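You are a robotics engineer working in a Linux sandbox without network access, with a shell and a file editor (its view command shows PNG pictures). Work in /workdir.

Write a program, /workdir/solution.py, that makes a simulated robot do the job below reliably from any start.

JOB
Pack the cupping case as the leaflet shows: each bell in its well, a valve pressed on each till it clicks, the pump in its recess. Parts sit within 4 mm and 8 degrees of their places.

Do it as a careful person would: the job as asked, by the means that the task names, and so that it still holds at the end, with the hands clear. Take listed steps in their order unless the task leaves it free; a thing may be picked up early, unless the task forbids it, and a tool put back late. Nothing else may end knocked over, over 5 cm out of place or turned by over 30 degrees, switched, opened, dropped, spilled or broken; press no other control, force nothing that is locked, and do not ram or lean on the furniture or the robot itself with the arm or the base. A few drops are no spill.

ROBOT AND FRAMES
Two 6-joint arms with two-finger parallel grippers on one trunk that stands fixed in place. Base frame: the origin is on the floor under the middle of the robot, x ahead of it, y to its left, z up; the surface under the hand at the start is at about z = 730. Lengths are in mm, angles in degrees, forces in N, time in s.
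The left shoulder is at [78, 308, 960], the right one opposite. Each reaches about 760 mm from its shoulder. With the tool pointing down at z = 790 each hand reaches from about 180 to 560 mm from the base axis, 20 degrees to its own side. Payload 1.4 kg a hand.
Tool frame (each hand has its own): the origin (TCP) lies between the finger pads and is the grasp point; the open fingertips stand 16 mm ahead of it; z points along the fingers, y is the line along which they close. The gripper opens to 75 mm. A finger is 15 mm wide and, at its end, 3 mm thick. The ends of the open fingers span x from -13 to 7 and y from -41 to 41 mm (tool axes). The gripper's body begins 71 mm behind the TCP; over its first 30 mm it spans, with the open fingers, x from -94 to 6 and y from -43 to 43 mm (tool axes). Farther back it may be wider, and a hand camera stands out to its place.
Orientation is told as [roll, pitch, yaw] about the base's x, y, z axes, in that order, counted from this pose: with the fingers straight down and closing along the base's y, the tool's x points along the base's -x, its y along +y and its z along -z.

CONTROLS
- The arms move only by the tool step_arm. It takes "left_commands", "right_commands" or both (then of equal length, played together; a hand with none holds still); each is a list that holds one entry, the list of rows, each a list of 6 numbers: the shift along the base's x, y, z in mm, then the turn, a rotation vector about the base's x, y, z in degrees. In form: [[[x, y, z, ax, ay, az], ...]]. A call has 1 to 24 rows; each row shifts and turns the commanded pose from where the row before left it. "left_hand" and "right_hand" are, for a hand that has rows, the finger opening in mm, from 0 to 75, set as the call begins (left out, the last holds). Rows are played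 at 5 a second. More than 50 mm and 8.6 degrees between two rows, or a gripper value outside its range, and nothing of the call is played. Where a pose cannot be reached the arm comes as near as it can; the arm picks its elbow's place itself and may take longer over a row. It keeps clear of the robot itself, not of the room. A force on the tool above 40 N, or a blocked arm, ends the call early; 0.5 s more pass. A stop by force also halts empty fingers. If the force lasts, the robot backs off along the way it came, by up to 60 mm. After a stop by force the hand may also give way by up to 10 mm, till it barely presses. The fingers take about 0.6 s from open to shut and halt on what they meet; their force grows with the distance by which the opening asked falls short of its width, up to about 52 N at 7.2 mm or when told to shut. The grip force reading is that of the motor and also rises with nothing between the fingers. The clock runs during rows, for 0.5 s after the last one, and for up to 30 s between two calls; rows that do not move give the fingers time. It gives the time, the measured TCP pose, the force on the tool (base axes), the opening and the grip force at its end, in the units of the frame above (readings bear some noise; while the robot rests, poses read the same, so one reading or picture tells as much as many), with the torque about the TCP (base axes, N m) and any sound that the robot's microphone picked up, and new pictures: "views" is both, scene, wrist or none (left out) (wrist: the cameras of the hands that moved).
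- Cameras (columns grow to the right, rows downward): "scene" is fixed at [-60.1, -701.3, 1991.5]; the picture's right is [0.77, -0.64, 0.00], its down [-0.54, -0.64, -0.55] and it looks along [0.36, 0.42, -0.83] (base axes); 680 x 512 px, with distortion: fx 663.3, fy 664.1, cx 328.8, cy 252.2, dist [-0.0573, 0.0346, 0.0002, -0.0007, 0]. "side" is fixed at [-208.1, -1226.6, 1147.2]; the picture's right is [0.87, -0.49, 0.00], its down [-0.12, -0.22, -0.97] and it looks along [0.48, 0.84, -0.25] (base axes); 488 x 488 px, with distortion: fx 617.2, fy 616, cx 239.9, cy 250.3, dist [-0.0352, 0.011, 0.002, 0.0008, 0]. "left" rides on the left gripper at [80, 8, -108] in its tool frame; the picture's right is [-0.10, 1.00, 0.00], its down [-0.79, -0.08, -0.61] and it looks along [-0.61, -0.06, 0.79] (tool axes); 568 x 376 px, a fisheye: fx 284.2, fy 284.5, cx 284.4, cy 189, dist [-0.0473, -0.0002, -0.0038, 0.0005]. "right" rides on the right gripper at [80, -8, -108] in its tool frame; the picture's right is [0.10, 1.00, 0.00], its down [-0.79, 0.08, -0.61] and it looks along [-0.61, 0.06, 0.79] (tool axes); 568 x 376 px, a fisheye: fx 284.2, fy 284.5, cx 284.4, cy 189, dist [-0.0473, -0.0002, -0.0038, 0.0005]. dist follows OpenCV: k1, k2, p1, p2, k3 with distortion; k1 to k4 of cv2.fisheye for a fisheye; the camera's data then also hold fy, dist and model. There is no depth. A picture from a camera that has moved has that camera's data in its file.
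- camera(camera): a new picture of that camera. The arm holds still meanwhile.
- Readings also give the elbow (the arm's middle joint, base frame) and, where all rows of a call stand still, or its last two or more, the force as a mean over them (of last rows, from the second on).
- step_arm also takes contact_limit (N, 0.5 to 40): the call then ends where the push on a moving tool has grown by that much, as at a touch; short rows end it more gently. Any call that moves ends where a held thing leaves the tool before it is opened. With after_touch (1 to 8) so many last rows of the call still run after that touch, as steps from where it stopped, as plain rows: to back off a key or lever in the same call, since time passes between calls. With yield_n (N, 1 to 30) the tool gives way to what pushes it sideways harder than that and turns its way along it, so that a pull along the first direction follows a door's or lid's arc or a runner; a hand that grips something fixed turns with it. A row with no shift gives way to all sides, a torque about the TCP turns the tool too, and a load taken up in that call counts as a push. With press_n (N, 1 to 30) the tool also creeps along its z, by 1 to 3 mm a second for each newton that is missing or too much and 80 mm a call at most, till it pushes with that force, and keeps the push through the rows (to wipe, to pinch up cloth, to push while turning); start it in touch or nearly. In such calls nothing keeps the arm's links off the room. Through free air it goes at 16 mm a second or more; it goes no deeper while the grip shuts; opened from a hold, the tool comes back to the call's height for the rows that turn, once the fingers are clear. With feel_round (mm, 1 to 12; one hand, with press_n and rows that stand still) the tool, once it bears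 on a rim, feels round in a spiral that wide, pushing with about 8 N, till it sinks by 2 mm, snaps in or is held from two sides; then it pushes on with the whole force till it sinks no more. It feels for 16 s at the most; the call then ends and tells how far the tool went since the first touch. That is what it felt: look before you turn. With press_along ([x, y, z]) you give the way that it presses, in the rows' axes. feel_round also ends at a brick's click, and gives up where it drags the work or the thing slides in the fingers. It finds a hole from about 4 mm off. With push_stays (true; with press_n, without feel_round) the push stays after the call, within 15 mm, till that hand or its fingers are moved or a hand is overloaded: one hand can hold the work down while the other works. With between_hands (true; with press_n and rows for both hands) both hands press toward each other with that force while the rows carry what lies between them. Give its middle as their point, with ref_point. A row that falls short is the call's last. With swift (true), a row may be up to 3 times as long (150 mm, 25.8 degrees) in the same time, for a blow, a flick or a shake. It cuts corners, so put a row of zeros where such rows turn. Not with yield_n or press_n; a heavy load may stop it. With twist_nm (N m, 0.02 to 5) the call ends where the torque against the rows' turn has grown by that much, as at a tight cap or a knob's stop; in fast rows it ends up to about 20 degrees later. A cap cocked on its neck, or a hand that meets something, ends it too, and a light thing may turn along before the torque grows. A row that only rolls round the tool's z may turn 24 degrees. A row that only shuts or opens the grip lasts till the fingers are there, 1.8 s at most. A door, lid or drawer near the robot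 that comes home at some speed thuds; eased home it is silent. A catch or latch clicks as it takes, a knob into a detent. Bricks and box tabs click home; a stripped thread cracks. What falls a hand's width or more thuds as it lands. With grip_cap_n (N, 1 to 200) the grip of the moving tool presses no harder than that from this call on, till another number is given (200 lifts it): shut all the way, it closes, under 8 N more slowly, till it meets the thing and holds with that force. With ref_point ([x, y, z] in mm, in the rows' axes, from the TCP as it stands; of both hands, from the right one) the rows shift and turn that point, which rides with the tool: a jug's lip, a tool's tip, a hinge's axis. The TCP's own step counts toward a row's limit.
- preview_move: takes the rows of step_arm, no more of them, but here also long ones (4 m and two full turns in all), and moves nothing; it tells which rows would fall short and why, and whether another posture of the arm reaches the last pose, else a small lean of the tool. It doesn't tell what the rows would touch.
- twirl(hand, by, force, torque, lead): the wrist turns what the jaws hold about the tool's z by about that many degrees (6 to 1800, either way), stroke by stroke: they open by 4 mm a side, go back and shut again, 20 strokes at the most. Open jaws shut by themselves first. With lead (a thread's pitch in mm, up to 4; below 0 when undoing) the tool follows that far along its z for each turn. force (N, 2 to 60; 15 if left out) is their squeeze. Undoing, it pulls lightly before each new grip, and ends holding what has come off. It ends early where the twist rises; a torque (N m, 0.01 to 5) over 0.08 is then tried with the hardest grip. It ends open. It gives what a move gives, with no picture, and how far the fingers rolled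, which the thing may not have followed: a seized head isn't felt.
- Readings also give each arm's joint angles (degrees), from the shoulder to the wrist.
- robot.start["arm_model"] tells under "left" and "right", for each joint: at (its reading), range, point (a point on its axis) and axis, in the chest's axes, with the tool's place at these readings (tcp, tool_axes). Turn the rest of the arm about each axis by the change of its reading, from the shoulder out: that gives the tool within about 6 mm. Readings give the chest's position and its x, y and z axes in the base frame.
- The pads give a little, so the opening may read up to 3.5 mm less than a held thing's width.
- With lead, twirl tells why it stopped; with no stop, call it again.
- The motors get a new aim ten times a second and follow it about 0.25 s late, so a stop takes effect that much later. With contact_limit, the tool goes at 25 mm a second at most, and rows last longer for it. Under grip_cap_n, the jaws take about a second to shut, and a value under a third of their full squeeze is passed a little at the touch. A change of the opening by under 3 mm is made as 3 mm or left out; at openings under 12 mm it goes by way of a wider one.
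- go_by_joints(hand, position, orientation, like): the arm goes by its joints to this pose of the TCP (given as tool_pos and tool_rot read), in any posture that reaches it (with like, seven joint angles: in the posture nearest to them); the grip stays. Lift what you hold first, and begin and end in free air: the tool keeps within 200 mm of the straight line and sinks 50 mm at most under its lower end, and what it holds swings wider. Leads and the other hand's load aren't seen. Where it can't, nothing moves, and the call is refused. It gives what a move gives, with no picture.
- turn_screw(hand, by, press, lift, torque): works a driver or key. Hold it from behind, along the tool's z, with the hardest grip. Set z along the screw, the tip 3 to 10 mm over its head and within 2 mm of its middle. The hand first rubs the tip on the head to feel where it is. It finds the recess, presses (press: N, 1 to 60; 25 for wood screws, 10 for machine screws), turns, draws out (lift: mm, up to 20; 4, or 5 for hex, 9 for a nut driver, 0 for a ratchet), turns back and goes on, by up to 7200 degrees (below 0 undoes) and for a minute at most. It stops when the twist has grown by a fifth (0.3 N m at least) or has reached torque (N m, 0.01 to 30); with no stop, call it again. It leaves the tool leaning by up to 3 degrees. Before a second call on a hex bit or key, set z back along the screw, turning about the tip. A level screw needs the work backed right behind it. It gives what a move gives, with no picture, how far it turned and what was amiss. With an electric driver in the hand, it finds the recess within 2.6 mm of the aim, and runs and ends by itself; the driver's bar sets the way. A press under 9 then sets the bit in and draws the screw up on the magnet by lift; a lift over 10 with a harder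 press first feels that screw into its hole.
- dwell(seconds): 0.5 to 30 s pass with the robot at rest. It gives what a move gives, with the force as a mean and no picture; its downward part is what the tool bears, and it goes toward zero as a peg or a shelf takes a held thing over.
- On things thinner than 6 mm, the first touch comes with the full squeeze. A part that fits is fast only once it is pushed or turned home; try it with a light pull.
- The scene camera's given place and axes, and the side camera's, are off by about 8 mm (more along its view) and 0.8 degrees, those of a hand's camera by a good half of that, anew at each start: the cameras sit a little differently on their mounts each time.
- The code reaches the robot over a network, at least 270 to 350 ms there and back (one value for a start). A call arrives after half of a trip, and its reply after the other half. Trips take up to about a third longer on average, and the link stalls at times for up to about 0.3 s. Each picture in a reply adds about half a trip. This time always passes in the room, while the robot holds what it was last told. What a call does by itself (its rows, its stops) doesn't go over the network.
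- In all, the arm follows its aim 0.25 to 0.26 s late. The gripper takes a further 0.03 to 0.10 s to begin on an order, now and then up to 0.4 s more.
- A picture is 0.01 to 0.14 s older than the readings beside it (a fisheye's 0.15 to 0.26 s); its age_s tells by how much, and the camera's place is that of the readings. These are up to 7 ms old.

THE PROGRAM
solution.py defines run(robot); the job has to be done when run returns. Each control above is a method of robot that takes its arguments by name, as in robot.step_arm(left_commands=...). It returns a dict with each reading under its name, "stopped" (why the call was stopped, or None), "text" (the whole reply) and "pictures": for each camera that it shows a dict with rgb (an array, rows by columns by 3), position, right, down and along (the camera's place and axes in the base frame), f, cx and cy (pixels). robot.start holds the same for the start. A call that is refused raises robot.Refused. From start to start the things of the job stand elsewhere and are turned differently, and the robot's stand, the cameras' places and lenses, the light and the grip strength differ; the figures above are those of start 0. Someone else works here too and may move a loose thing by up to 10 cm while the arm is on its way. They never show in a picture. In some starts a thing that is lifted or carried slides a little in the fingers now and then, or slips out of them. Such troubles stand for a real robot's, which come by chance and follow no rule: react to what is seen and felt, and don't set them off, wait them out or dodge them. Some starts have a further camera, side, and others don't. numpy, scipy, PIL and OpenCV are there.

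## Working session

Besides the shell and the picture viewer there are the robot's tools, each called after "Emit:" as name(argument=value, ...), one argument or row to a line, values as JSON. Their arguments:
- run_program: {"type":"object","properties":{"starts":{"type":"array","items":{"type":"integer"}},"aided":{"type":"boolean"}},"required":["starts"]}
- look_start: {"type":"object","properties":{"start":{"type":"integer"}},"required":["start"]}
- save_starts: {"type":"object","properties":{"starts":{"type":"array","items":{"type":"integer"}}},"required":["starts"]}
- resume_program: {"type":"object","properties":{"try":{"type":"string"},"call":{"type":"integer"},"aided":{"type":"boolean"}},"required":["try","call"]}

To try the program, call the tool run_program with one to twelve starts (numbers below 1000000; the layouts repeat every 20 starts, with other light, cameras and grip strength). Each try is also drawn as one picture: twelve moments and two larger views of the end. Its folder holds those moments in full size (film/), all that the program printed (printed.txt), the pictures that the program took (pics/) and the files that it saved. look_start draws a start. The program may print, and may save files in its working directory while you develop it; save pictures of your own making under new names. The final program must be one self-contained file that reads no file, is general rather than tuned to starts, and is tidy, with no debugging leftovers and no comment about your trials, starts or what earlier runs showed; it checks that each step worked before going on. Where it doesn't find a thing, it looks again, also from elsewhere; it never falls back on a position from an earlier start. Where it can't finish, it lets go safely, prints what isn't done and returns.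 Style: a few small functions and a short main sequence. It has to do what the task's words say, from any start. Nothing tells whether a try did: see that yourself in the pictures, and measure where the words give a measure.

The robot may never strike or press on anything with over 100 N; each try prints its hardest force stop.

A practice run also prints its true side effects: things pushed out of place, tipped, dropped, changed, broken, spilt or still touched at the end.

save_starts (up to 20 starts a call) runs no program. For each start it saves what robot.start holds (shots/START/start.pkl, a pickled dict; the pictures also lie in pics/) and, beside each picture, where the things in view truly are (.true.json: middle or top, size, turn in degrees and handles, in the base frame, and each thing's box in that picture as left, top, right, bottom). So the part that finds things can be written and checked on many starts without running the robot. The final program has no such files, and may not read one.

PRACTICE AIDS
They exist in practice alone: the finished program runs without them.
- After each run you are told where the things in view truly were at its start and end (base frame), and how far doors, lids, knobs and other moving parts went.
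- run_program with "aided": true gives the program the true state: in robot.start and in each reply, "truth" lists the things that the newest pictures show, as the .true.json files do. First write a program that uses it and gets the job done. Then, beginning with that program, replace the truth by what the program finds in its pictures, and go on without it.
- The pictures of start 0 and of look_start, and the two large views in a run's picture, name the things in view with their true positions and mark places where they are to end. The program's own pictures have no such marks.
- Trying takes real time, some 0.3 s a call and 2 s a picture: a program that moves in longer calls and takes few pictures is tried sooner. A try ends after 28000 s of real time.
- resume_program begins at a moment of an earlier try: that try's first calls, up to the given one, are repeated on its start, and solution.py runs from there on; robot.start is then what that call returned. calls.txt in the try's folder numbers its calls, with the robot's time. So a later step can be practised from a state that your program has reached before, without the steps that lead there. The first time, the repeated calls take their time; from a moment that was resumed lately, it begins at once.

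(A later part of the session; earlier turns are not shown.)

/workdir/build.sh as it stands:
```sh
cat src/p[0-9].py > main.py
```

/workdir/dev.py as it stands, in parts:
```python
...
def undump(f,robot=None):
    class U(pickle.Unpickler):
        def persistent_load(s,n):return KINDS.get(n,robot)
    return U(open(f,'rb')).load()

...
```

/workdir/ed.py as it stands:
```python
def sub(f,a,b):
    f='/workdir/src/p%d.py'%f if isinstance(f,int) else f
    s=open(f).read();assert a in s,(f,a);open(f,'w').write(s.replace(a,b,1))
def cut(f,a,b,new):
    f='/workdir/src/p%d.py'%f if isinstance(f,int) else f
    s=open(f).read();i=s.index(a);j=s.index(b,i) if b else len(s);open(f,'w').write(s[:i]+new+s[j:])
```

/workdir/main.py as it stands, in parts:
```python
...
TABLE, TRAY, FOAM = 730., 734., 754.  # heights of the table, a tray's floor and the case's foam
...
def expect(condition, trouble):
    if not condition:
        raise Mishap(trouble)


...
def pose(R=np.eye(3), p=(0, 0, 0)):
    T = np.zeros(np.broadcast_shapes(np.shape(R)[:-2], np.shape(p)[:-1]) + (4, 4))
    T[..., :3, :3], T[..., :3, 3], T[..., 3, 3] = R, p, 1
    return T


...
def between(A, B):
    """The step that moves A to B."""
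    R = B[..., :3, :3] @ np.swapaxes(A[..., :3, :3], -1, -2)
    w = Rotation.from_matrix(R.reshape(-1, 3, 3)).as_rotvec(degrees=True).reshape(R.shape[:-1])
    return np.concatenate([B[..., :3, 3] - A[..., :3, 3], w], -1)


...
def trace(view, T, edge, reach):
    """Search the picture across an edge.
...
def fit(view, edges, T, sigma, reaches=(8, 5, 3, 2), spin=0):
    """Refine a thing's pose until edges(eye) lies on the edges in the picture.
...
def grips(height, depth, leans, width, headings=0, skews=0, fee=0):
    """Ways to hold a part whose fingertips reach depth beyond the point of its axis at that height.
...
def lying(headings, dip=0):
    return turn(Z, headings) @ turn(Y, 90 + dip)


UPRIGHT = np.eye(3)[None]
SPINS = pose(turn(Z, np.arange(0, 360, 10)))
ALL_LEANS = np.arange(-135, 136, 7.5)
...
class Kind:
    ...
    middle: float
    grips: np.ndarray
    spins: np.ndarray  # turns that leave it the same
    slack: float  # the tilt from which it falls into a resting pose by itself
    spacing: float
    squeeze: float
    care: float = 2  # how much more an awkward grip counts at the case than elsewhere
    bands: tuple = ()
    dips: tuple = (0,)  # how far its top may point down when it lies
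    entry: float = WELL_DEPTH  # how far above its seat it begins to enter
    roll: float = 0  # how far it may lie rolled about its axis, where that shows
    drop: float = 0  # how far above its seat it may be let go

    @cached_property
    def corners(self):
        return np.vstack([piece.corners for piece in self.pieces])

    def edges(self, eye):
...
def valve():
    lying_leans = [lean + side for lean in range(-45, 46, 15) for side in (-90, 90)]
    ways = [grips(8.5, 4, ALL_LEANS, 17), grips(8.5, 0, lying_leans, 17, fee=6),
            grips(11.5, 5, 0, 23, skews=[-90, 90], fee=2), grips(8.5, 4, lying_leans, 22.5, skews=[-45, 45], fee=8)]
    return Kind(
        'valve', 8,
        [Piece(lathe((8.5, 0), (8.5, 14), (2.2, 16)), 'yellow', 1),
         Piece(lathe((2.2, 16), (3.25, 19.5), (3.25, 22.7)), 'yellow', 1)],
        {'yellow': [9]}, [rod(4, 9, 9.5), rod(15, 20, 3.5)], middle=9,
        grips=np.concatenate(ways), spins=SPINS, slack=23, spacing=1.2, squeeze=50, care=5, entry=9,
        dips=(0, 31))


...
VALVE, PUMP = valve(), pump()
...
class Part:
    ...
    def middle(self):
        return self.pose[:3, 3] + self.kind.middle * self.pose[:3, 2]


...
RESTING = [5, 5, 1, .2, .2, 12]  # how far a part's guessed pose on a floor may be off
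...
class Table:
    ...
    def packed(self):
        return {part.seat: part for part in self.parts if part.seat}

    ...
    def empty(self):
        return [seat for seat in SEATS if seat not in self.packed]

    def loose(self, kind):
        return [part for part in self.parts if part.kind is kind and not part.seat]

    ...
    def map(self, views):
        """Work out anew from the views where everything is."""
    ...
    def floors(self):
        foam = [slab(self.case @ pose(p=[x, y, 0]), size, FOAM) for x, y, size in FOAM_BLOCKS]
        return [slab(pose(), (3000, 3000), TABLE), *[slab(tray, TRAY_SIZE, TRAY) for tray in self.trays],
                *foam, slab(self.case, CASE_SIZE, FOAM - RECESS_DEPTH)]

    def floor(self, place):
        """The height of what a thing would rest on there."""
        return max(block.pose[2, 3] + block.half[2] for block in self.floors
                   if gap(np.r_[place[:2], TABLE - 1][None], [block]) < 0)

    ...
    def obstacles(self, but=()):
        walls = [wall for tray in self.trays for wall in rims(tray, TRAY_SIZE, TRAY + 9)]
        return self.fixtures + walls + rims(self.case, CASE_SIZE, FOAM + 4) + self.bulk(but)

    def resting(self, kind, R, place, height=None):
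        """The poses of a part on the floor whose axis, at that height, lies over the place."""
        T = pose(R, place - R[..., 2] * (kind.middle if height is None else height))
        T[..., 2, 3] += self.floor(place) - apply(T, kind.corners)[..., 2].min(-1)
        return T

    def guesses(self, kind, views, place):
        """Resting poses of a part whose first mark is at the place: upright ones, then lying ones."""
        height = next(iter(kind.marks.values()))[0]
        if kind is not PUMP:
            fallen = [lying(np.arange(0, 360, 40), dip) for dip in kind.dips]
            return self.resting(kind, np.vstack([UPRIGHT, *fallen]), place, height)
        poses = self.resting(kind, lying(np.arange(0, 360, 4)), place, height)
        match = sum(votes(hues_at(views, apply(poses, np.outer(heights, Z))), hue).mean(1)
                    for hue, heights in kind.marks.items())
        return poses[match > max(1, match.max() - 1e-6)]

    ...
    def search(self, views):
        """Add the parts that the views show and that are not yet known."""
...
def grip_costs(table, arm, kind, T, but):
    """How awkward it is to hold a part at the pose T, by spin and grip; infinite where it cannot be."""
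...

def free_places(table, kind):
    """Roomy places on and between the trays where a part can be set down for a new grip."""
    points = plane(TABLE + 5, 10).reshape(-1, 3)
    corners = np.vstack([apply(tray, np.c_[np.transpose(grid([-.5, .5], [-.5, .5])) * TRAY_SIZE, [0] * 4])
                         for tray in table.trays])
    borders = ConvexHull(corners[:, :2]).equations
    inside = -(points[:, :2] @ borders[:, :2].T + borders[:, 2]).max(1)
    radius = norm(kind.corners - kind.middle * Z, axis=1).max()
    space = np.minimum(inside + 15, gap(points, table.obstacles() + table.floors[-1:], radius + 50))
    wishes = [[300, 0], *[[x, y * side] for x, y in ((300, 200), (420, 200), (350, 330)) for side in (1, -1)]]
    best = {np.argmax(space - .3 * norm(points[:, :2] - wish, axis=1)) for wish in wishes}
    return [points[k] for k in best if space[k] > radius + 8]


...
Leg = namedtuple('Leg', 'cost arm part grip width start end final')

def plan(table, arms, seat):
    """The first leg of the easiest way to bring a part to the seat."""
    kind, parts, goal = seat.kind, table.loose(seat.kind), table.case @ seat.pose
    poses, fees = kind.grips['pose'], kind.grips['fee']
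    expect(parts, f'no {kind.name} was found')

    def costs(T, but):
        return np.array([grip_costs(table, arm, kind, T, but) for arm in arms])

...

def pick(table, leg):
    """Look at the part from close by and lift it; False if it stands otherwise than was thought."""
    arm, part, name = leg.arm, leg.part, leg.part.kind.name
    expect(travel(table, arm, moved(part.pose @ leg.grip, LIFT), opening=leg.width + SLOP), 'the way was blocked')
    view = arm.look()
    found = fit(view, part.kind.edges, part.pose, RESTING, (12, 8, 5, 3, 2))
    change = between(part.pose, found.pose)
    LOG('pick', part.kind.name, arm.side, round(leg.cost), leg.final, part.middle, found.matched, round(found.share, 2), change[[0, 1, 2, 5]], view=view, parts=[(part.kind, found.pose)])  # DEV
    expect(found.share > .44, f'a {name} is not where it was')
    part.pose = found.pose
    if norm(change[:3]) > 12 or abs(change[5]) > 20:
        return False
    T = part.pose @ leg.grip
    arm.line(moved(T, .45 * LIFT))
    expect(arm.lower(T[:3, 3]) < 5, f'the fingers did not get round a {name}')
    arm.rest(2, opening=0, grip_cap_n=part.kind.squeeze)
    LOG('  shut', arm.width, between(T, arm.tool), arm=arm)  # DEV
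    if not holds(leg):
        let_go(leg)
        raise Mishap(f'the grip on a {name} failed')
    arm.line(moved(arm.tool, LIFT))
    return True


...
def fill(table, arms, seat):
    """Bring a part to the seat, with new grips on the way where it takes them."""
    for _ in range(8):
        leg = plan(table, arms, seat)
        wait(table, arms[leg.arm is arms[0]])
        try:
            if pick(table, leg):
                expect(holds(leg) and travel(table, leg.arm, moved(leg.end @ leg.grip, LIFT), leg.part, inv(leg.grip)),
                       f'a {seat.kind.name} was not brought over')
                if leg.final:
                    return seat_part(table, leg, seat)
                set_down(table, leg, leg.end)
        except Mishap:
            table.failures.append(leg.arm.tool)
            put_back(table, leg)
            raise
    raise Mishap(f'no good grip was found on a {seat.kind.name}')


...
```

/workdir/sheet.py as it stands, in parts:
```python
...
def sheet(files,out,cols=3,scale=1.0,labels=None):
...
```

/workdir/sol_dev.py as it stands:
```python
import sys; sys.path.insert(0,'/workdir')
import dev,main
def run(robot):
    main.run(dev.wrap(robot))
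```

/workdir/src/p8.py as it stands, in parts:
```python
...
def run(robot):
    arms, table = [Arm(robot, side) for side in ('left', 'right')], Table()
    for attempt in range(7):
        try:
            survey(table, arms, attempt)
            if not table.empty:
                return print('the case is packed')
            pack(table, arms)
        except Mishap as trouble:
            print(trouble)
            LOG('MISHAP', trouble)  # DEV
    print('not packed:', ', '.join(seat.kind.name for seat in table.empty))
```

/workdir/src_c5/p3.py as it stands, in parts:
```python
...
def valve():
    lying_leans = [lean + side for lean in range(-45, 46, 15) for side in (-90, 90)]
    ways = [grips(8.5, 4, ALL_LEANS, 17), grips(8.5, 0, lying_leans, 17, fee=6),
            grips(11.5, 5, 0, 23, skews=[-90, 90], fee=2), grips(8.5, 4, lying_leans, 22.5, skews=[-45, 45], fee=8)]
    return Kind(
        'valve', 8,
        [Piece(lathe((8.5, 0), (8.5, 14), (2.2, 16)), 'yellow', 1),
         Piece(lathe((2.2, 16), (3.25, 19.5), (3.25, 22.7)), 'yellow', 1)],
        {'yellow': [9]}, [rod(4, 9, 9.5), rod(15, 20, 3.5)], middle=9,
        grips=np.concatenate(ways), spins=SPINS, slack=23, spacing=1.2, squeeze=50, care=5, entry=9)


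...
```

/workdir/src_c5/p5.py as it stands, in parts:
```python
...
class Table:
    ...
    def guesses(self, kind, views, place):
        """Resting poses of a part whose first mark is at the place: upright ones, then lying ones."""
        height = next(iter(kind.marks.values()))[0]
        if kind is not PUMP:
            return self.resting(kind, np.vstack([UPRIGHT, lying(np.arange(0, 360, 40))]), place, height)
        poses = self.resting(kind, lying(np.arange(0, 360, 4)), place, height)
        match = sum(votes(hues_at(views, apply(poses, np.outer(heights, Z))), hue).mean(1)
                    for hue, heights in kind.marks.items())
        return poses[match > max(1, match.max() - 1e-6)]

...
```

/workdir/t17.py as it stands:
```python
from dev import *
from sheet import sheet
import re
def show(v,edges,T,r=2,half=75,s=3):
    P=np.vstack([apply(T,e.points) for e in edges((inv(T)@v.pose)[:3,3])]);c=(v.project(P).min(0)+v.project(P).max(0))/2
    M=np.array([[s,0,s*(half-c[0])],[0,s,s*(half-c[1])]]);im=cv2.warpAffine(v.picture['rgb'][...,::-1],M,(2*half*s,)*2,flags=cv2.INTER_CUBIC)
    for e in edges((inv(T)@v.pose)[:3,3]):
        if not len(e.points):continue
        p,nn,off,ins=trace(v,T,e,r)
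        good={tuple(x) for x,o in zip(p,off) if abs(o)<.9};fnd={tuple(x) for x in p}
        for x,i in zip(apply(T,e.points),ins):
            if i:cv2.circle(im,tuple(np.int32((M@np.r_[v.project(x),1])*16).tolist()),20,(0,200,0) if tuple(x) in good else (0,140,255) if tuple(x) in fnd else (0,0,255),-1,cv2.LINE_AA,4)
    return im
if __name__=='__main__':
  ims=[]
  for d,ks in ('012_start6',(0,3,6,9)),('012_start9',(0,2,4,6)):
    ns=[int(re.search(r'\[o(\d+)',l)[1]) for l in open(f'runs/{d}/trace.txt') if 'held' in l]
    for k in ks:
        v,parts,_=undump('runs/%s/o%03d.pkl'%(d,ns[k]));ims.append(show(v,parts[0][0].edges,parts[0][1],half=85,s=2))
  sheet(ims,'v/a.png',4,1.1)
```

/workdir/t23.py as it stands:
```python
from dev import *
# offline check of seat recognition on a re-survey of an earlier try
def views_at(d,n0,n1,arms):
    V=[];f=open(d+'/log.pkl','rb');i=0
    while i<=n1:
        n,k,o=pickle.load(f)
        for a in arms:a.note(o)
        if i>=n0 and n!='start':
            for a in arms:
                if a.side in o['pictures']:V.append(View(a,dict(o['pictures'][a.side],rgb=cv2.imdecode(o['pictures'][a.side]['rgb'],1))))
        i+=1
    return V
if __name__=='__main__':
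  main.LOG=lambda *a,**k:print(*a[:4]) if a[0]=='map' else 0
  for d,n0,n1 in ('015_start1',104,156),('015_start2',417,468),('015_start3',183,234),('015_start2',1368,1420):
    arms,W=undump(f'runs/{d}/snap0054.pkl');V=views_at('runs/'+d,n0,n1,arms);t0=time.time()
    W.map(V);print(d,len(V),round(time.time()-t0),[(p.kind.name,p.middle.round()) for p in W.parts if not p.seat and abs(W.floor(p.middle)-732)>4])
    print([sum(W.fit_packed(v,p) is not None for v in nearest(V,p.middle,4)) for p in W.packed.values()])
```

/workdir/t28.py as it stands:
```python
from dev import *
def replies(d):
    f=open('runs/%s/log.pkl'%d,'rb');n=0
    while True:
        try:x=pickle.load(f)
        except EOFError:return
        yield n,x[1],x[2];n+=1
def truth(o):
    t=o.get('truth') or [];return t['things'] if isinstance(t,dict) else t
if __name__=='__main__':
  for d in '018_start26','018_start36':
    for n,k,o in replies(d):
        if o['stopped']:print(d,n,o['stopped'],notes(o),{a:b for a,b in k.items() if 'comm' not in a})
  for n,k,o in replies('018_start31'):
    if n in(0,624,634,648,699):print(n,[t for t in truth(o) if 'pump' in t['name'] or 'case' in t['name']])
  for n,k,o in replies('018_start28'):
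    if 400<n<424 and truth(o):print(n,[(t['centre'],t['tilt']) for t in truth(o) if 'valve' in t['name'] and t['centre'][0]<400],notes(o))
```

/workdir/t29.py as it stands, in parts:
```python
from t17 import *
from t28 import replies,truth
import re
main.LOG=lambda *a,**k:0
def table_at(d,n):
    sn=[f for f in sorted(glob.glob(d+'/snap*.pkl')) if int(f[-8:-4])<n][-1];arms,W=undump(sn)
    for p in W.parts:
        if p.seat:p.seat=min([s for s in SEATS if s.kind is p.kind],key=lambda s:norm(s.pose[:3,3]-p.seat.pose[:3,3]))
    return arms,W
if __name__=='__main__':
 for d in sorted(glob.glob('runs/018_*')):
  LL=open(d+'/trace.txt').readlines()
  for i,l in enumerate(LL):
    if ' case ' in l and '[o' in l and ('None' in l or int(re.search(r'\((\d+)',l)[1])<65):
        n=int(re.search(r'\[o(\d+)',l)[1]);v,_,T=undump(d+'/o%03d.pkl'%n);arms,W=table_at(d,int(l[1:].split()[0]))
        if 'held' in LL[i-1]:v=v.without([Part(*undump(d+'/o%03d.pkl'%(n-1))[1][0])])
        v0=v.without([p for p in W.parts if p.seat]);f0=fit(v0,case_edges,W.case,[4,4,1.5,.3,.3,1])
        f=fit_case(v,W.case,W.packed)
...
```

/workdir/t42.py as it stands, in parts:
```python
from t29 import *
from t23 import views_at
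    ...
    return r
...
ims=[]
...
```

```bash
cd /workdir && python3 - <<'E'
from ed import *
sub(5,'''            fallen = [lying(np.arange(0, 360, 40), dip) for dip in kind.dips]
            return self.resting(kind, np.vstack([UPRIGHT, *fallen]), place, height)
''','''            return self.resting(kind, np.vstack([UPRIGHT, lying(np.arange(0, 360, 40))]), place, height)
''')
sub(3,'''    dips: tuple = (0,)  # how far its top may point down when it lies
''','')
sub(3,''', entry=9,
        dips=(0, 31))''',''', entry=9)''')
sub(3,'''SPINS = pose(''','''VALVE_RESTS = np.vstack([UPRIGHT, *[lying(np.arange(0, 360, 30), dip) for dip in (0, 31)]])  # the last on its knob
SPINS = pose(''')
sub(8,'''def pick(table, leg):
''','''def find_again(table, view, part):
    """Fit a loose part in a close view; a valve that fits badly may have fallen into another pose."""
    def attempt(T):
        return fit(view, part.kind.edges, T, RESTING, (12, 8, 5, 3, 2))

    found = attempt(part.pose)
    if part.kind is VALVE and found.share < .8:
        other = max(map(attempt, table.resting(VALVE, VALVE_RESTS, part.middle)), key=lambda fit: fit.score)
        found = other if other.share > max(.75, found.share + .15) else found
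    return found


def pick(table, leg):
''')
sub(8,'''    found = fit(view, part.kind.edges, part.pose, RESTING, (12, 8, 5, 3, 2))
    change''','''    found = find_again(table, view, part)
    change''')
sub(8,'''or abs(change[5]) > 20:''','''or norm(change[3:]) > 20:''')
E
sh build.sh
cat > t44.py <<'E'
from t29 import *
ims=[];lab=[]
for d in sorted(glob.glob('runs/018_*')+glob.glob('runs/020_*')):
    for l in open(d+'/trace.txt'):
        m=re.search(r'#(\d+) pick valve .*?\[(.*?)\] (\d+) ([\d.]+) .*\[o(\d+)',l)
        if m and float(m[4])<.8:
            v,parts,_=undump(d+'/o%03d.pkl'%int(m[5]));arms,W=table_at(d,int(m[1]));p=Part(VALVE,parts[0][1]);p.pose[:3,3]+=np.array(m[2].split(),float)-p.middle
            f=find_again(W,v,p);print(d[9:],m[1],m[4],'->',round(f.share,2),f.matched,p.pose[2,2].round(2),f.pose[2,2].round(2),np.degrees(np.arccos(min(1,p.pose[:3,2]@f.pose[:3,2]))).round())
            ims.append(show(v,VALVE.edges,f.pose,half=40,s=3));lab.append(d[9:]+' '+m[1])
sheet(ims,'v/a.png',7,1,lab)
E
python3 t44.py
```

```text
start22 293 0.7 -> 0.71 59 -0.0 -0.0 0.0
start22 788 0.79 -> 0.79 65 -0.0 -0.0 0.0
start25 409 0.77 -> 0.79 56 1.0 1.0 0.0
start26 399 0.68 -> 0.68 56 -0.0 -0.0 0.0
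start28 334 0.79 -> 0.79 62 1.0 1.0 0.0
start28 378 0.79 -> 0.79 60 1.0 1.0 0.0
start28 422 0.04 -> 0.03 2 1.0 1.0 0.0
start28 539 0.72 -> 0.89 63 1.0 0.0 90.0
start29 575 0.59 -> 0.57 50 0.0 0.0 0.0
start43 443 0.74 -> 0.74 52 0.0 0.0 0.0
start43 575 0.61 -> 0.61 43 -0.0 -0.0 0.0
start44 327 0.78 -> 0.78 56 1.0 1.0 0.0
start44 470 0.78 -> 0.78 54 1.0 1.0 0.0
start44 625 0.59 -> 0.61 45 0.0 -0.0 0.0
start49 519 0.73 -> 0.72 63 0.0 0.0 0.0
start51 494 0.73 -> 0.71 60 -0.0 -0.0 0.0
start52 354 0.0 -> 0.0 0 1.0 1.0 0.0
start52 409 0.61 -> 1.0 78 -0.0 -0.52 31.0
start52 411 0.62 -> 1.0 78 0.0 -0.52 31.0
start52 430 0.33 -> 0.96 69 1.0 -0.0 90.0
start52 506 0.37 -> 0.77 56 1.0 0.0 90.0
start52 1070 0.79 -> 0.79 66 0.0 -0.0 0.0
start52 1131 0.72 -> 0.72 59 0.0 0.0 0.0
start53 566 0.33 -> 0.93 57 -0.0 -0.52 39.0
start53 621 0.36 -> 0.96 68 -0.0 -0.52 36.0
start55 439 0.73 -> 0.73 63 -0.0 -0.0 0.0
start57 383 0.73 -> 0.73 59 -0.0 -0.0 0.0
start58 438 0.35 -> 0.85 58 1.0 -0.52 121.0
start58 759 0.63 -> 0.63 53 0.0 0.0 0.0
```

View /workdir/v/a.png

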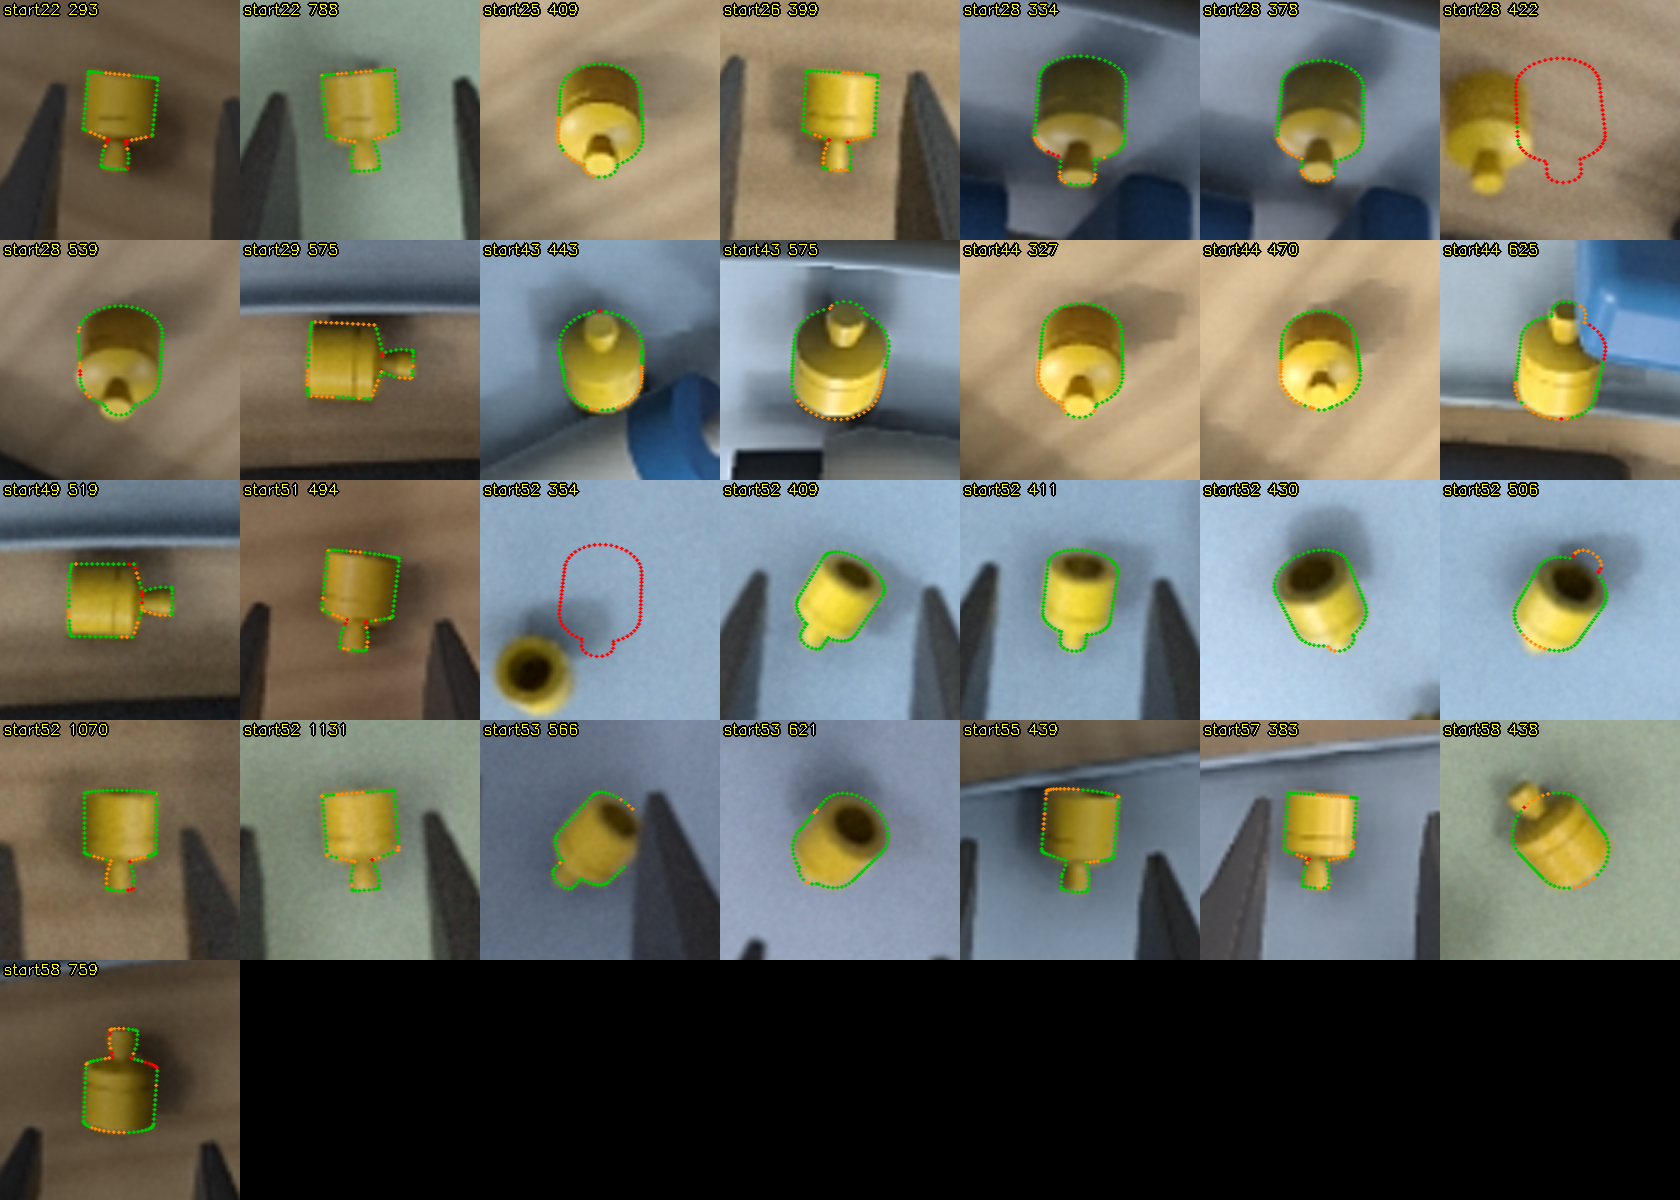

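```bash
cd /workdir && python3 - <<'E'
from ed import *
sub(8,'found.share < .8:','found.share < .7:')
sub(8,'found = other if other.share > max(.75, found.share + .15) else found','found = other if other.share > .9 else found')
sub(6,'''def free_places(table, kind):''','''def free_places(table, kind, but=()):''')
sub(6,'''table.obstacles() + table.floors[-1:]''','''table.obstacles(but) + table.floors[-1:]''')
cut(6,'def plan(table, arms, seat):',None,'''def arms_costs(table, arms, kind, T, but):
    return np.array([grip_costs(table, arm, kind, T, but) for arm in arms])


def route(table, arms, parts, goals):
    """The first leg of the easiest way to bring one of the parts to one of the goals, each a pose and its costs."""
    kind, ends, count = parts[0].kind, list(goals), len(goals)
    poses, fees = kind.grips['pose'], kind.grips['fee']

    def tool(T, options, arm, grip):
        return T @ kind.spins[options[arm, :, grip].argmin()] @ poses[grip]

    tilts = norm(between(poses[:, None], poses)[..., 3:], axis=-1)
    letting_go = np.where(tilts <= kind.slack + .1, (tilts / 12)**2, np.inf) + fees[:, None] + 6
    sources = [arms_costs(table, arms, kind, part.pose, [part]) for part in parts]
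    for attitudes, lowest in ([], TABLE), (UPRIGHT[:kind.slack], TABLE), (lying(np.arange(0, 360, 45)), TRAY):
        stops = [T for place in free_places(table, kind) if table.floor(place) >= lowest
                 for T in table.resting(kind, attitudes, place)] if len(attitudes) else []
        ends += [(T, arms_costs(table, arms, kind, T, [])) for T in stops]
        here = np.array([options.min(1) for _, options in ends])
        onward = np.full(here.shape, np.inf)  # by end, arm and grip: the cost from the release on
        onward[:count] = here[:count]
        for _ in range(3):
            ahead = (here + onward.min(0)).min((1, 2))
            onward[count:] = ((here[..., None, :] + letting_go).min(-1) + ahead[:, None, None])[count:]
        totals = np.array([options.min(1) + onward for options in sources])
        if totals.min() < 14:
            break
    expect(np.isfinite(totals.min()), f'no {kind.name} is within reach')
    source, end, arm, grip = np.unravel_index(totals.argmin(), totals.shape)
    held = tool(np.eye(4), sources[source], arm, grip)
    release = grip if end < count else (here[end, arm] + letting_go[grip]).argmin()
    LOG('plan', kind.grips['width'][grip], fees[grip], totals.min())  # DEV
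    return Leg(totals.min(), arms[arm], parts[source], held, kind.grips['width'][grip], parts[source].pose,
               tool(*ends[end], arm, release) @ inv(held), end < count)


def make_room(table, arms, parts):
    """A leg that clears a neighbour away, where only that leaves room to grip one of the parts; or None."""
    def roomy(*gone):
        return any(arms_costs(table, arms, part.kind, part.pose, [part, *gone]).min() < 30 for part in parts)

    for other in [] if roomy() else table.parts:
        if not other.seat and other not in parts and roomy(other):
            stops = [table.resting(other.kind, other.pose[:3, :3], place)
                     for place in free_places(table, other.kind, [other]) if norm(place - other.middle) > 60]
            if stops:
                goals = [(T, arms_costs(table, arms, other.kind, T, [other])) for T in stops]
                return route(table, arms, [other], goals)._replace(final=False)


def plan(table, arms, seat):
    """The next leg toward filling the seat."""
    kind, parts, goal = seat.kind, table.loose(seat.kind), table.case @ seat.pose
    expect(parts, f'no {kind.name} was found')
    seating = arms_costs(table, arms, kind, goal @ pose(p=kind.drop * goal[2, :3]), [table.packed.get(seat.host)])
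    goals = [(goal, np.where(kind.grips['fee'], np.inf, kind.care * seating))]
    return make_room(table, arms, parts) or route(table, arms, parts, goals)
''')
sub(8,'''f'a {seat.kind.name} was not brought over')''','''f'a {leg.part.kind.name} was not brought over')''')
E
sh build.sh; cat > t45.py <<'E'
from t29 import *
d='runs/020_start54';arms,W=table_at(d,900)
for k in range(4):
    t0=time.time();leg=plan(W,arms,W.empty[0]);print(leg.part.kind.name,leg.arm.side,round(leg.cost,1),leg.final,leg.part.middle.round(),leg.end[:3,3].round(),leg.end[:3,2].round(2),round(time.time()-t0,1))
    if leg.final:break
    ax=leg.end[:3,2];leg.part.pose=W.resting(leg.part.kind,np.eye(3) if ax[2]>.7 else lying(np.degrees(np.arctan2(ax[1],ax[0]))),leg.end[:3,3],0)
E
python3 t45.py; python3 stub.py 7 | tail -1; python3 t42.py 020_start43 170 219 v
```

```text
pump right 0.0 False [ 318. -318.  749.] [ 360. -400.  750.] [-1.   -0.04 -0.  ] 0.4
valve right 18.1 False [ 189. -331.  742.] [ 417. -320.  735.] [0.38 0.   0.92] 3.7
valve right 0.0 True [ 417. -320.  743.] [370. -57. 790.] [0. 0. 1.] 0.2
896.3500000000348 647 17
seed [ 368. -198.  743.] ('valve', array([ 367., -197.,  742.]))
seed [ 599. -117.  743.] ('valve', array([ 598., -116.,  743.]))
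seed [ 485. -177.  743.] ('valve', array([ 487., -176.,  742.]))
seed [ 575. -165.  743.] ('valve', array([ 575., -166.,  742.]))
seed [ 401. -426.  743.] ('valve', array([ 403., -427.,  739.]))
seed [ 512. -303.  743.] ('valve', array([ 515., -304.,  742.]))
seed [ 602. -285.  743.] ('valve', array([ 601., -286.,  742.]))
seed [ 626. -321.  743.] None
seed [239. 624. 743.] None
seed [230. 609. 743.] None
seed [230. 555. 743.] None
seed [218. 561. 743.] None
seed [239. 576. 743.] None
[1] [530.53  71.42]
[('cuppi', [530.0, 50.0, 744.0]), ('cup v', [591.0, -143.0, 742.0]), ('cup v', [479.0, -194.0, 742.0]), ('cup v', [586.0, -307.0, 742.0]), ('cup v', [613.0, -345.0, 745.0]), ('cup v', [355.0, -209.0, 742.0]), ('cup v', [568.0, -189.0, 742.0])]
[('cuppi', [530.0, 50.0, 744.0]), ('cup v', [591.0, -143.0, 742.0]), ('cup v', [479.0, -194.0, 742.0]), ('cup v', [586.0, -307.0, 742.0]), ('cup v', [613.0, -345.0, 745.0]), ('cup v', [355.0, -209.0, 742.0]), ('cup v', [568.0, -189.0, 742.0])]
[239. 624. 743.] valve 10 72 0.14 [243. 627. 730.]
[230. 609. 743.] valve 26 71 0.37 [226. 610. 730.]
```

View /workdir/v/a.png

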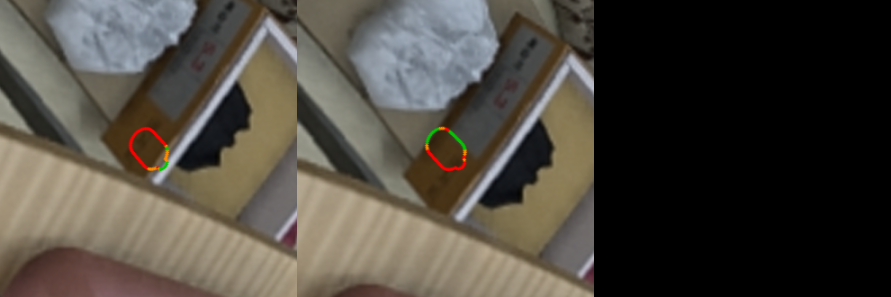

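```bash
cd /workdir && sed -i 's/for attempt in range(7):/for attempt in range(9):/' src/p8.py && sh build.sh && cp sol_dev.py solution.py && rm -rf src_c5 && cp -r src src_c5 && du -sh runs && df -h /workdir | tail -1
```

```text
9.9G	runs
/dev/vda        252G   12G   70G  15% /
```

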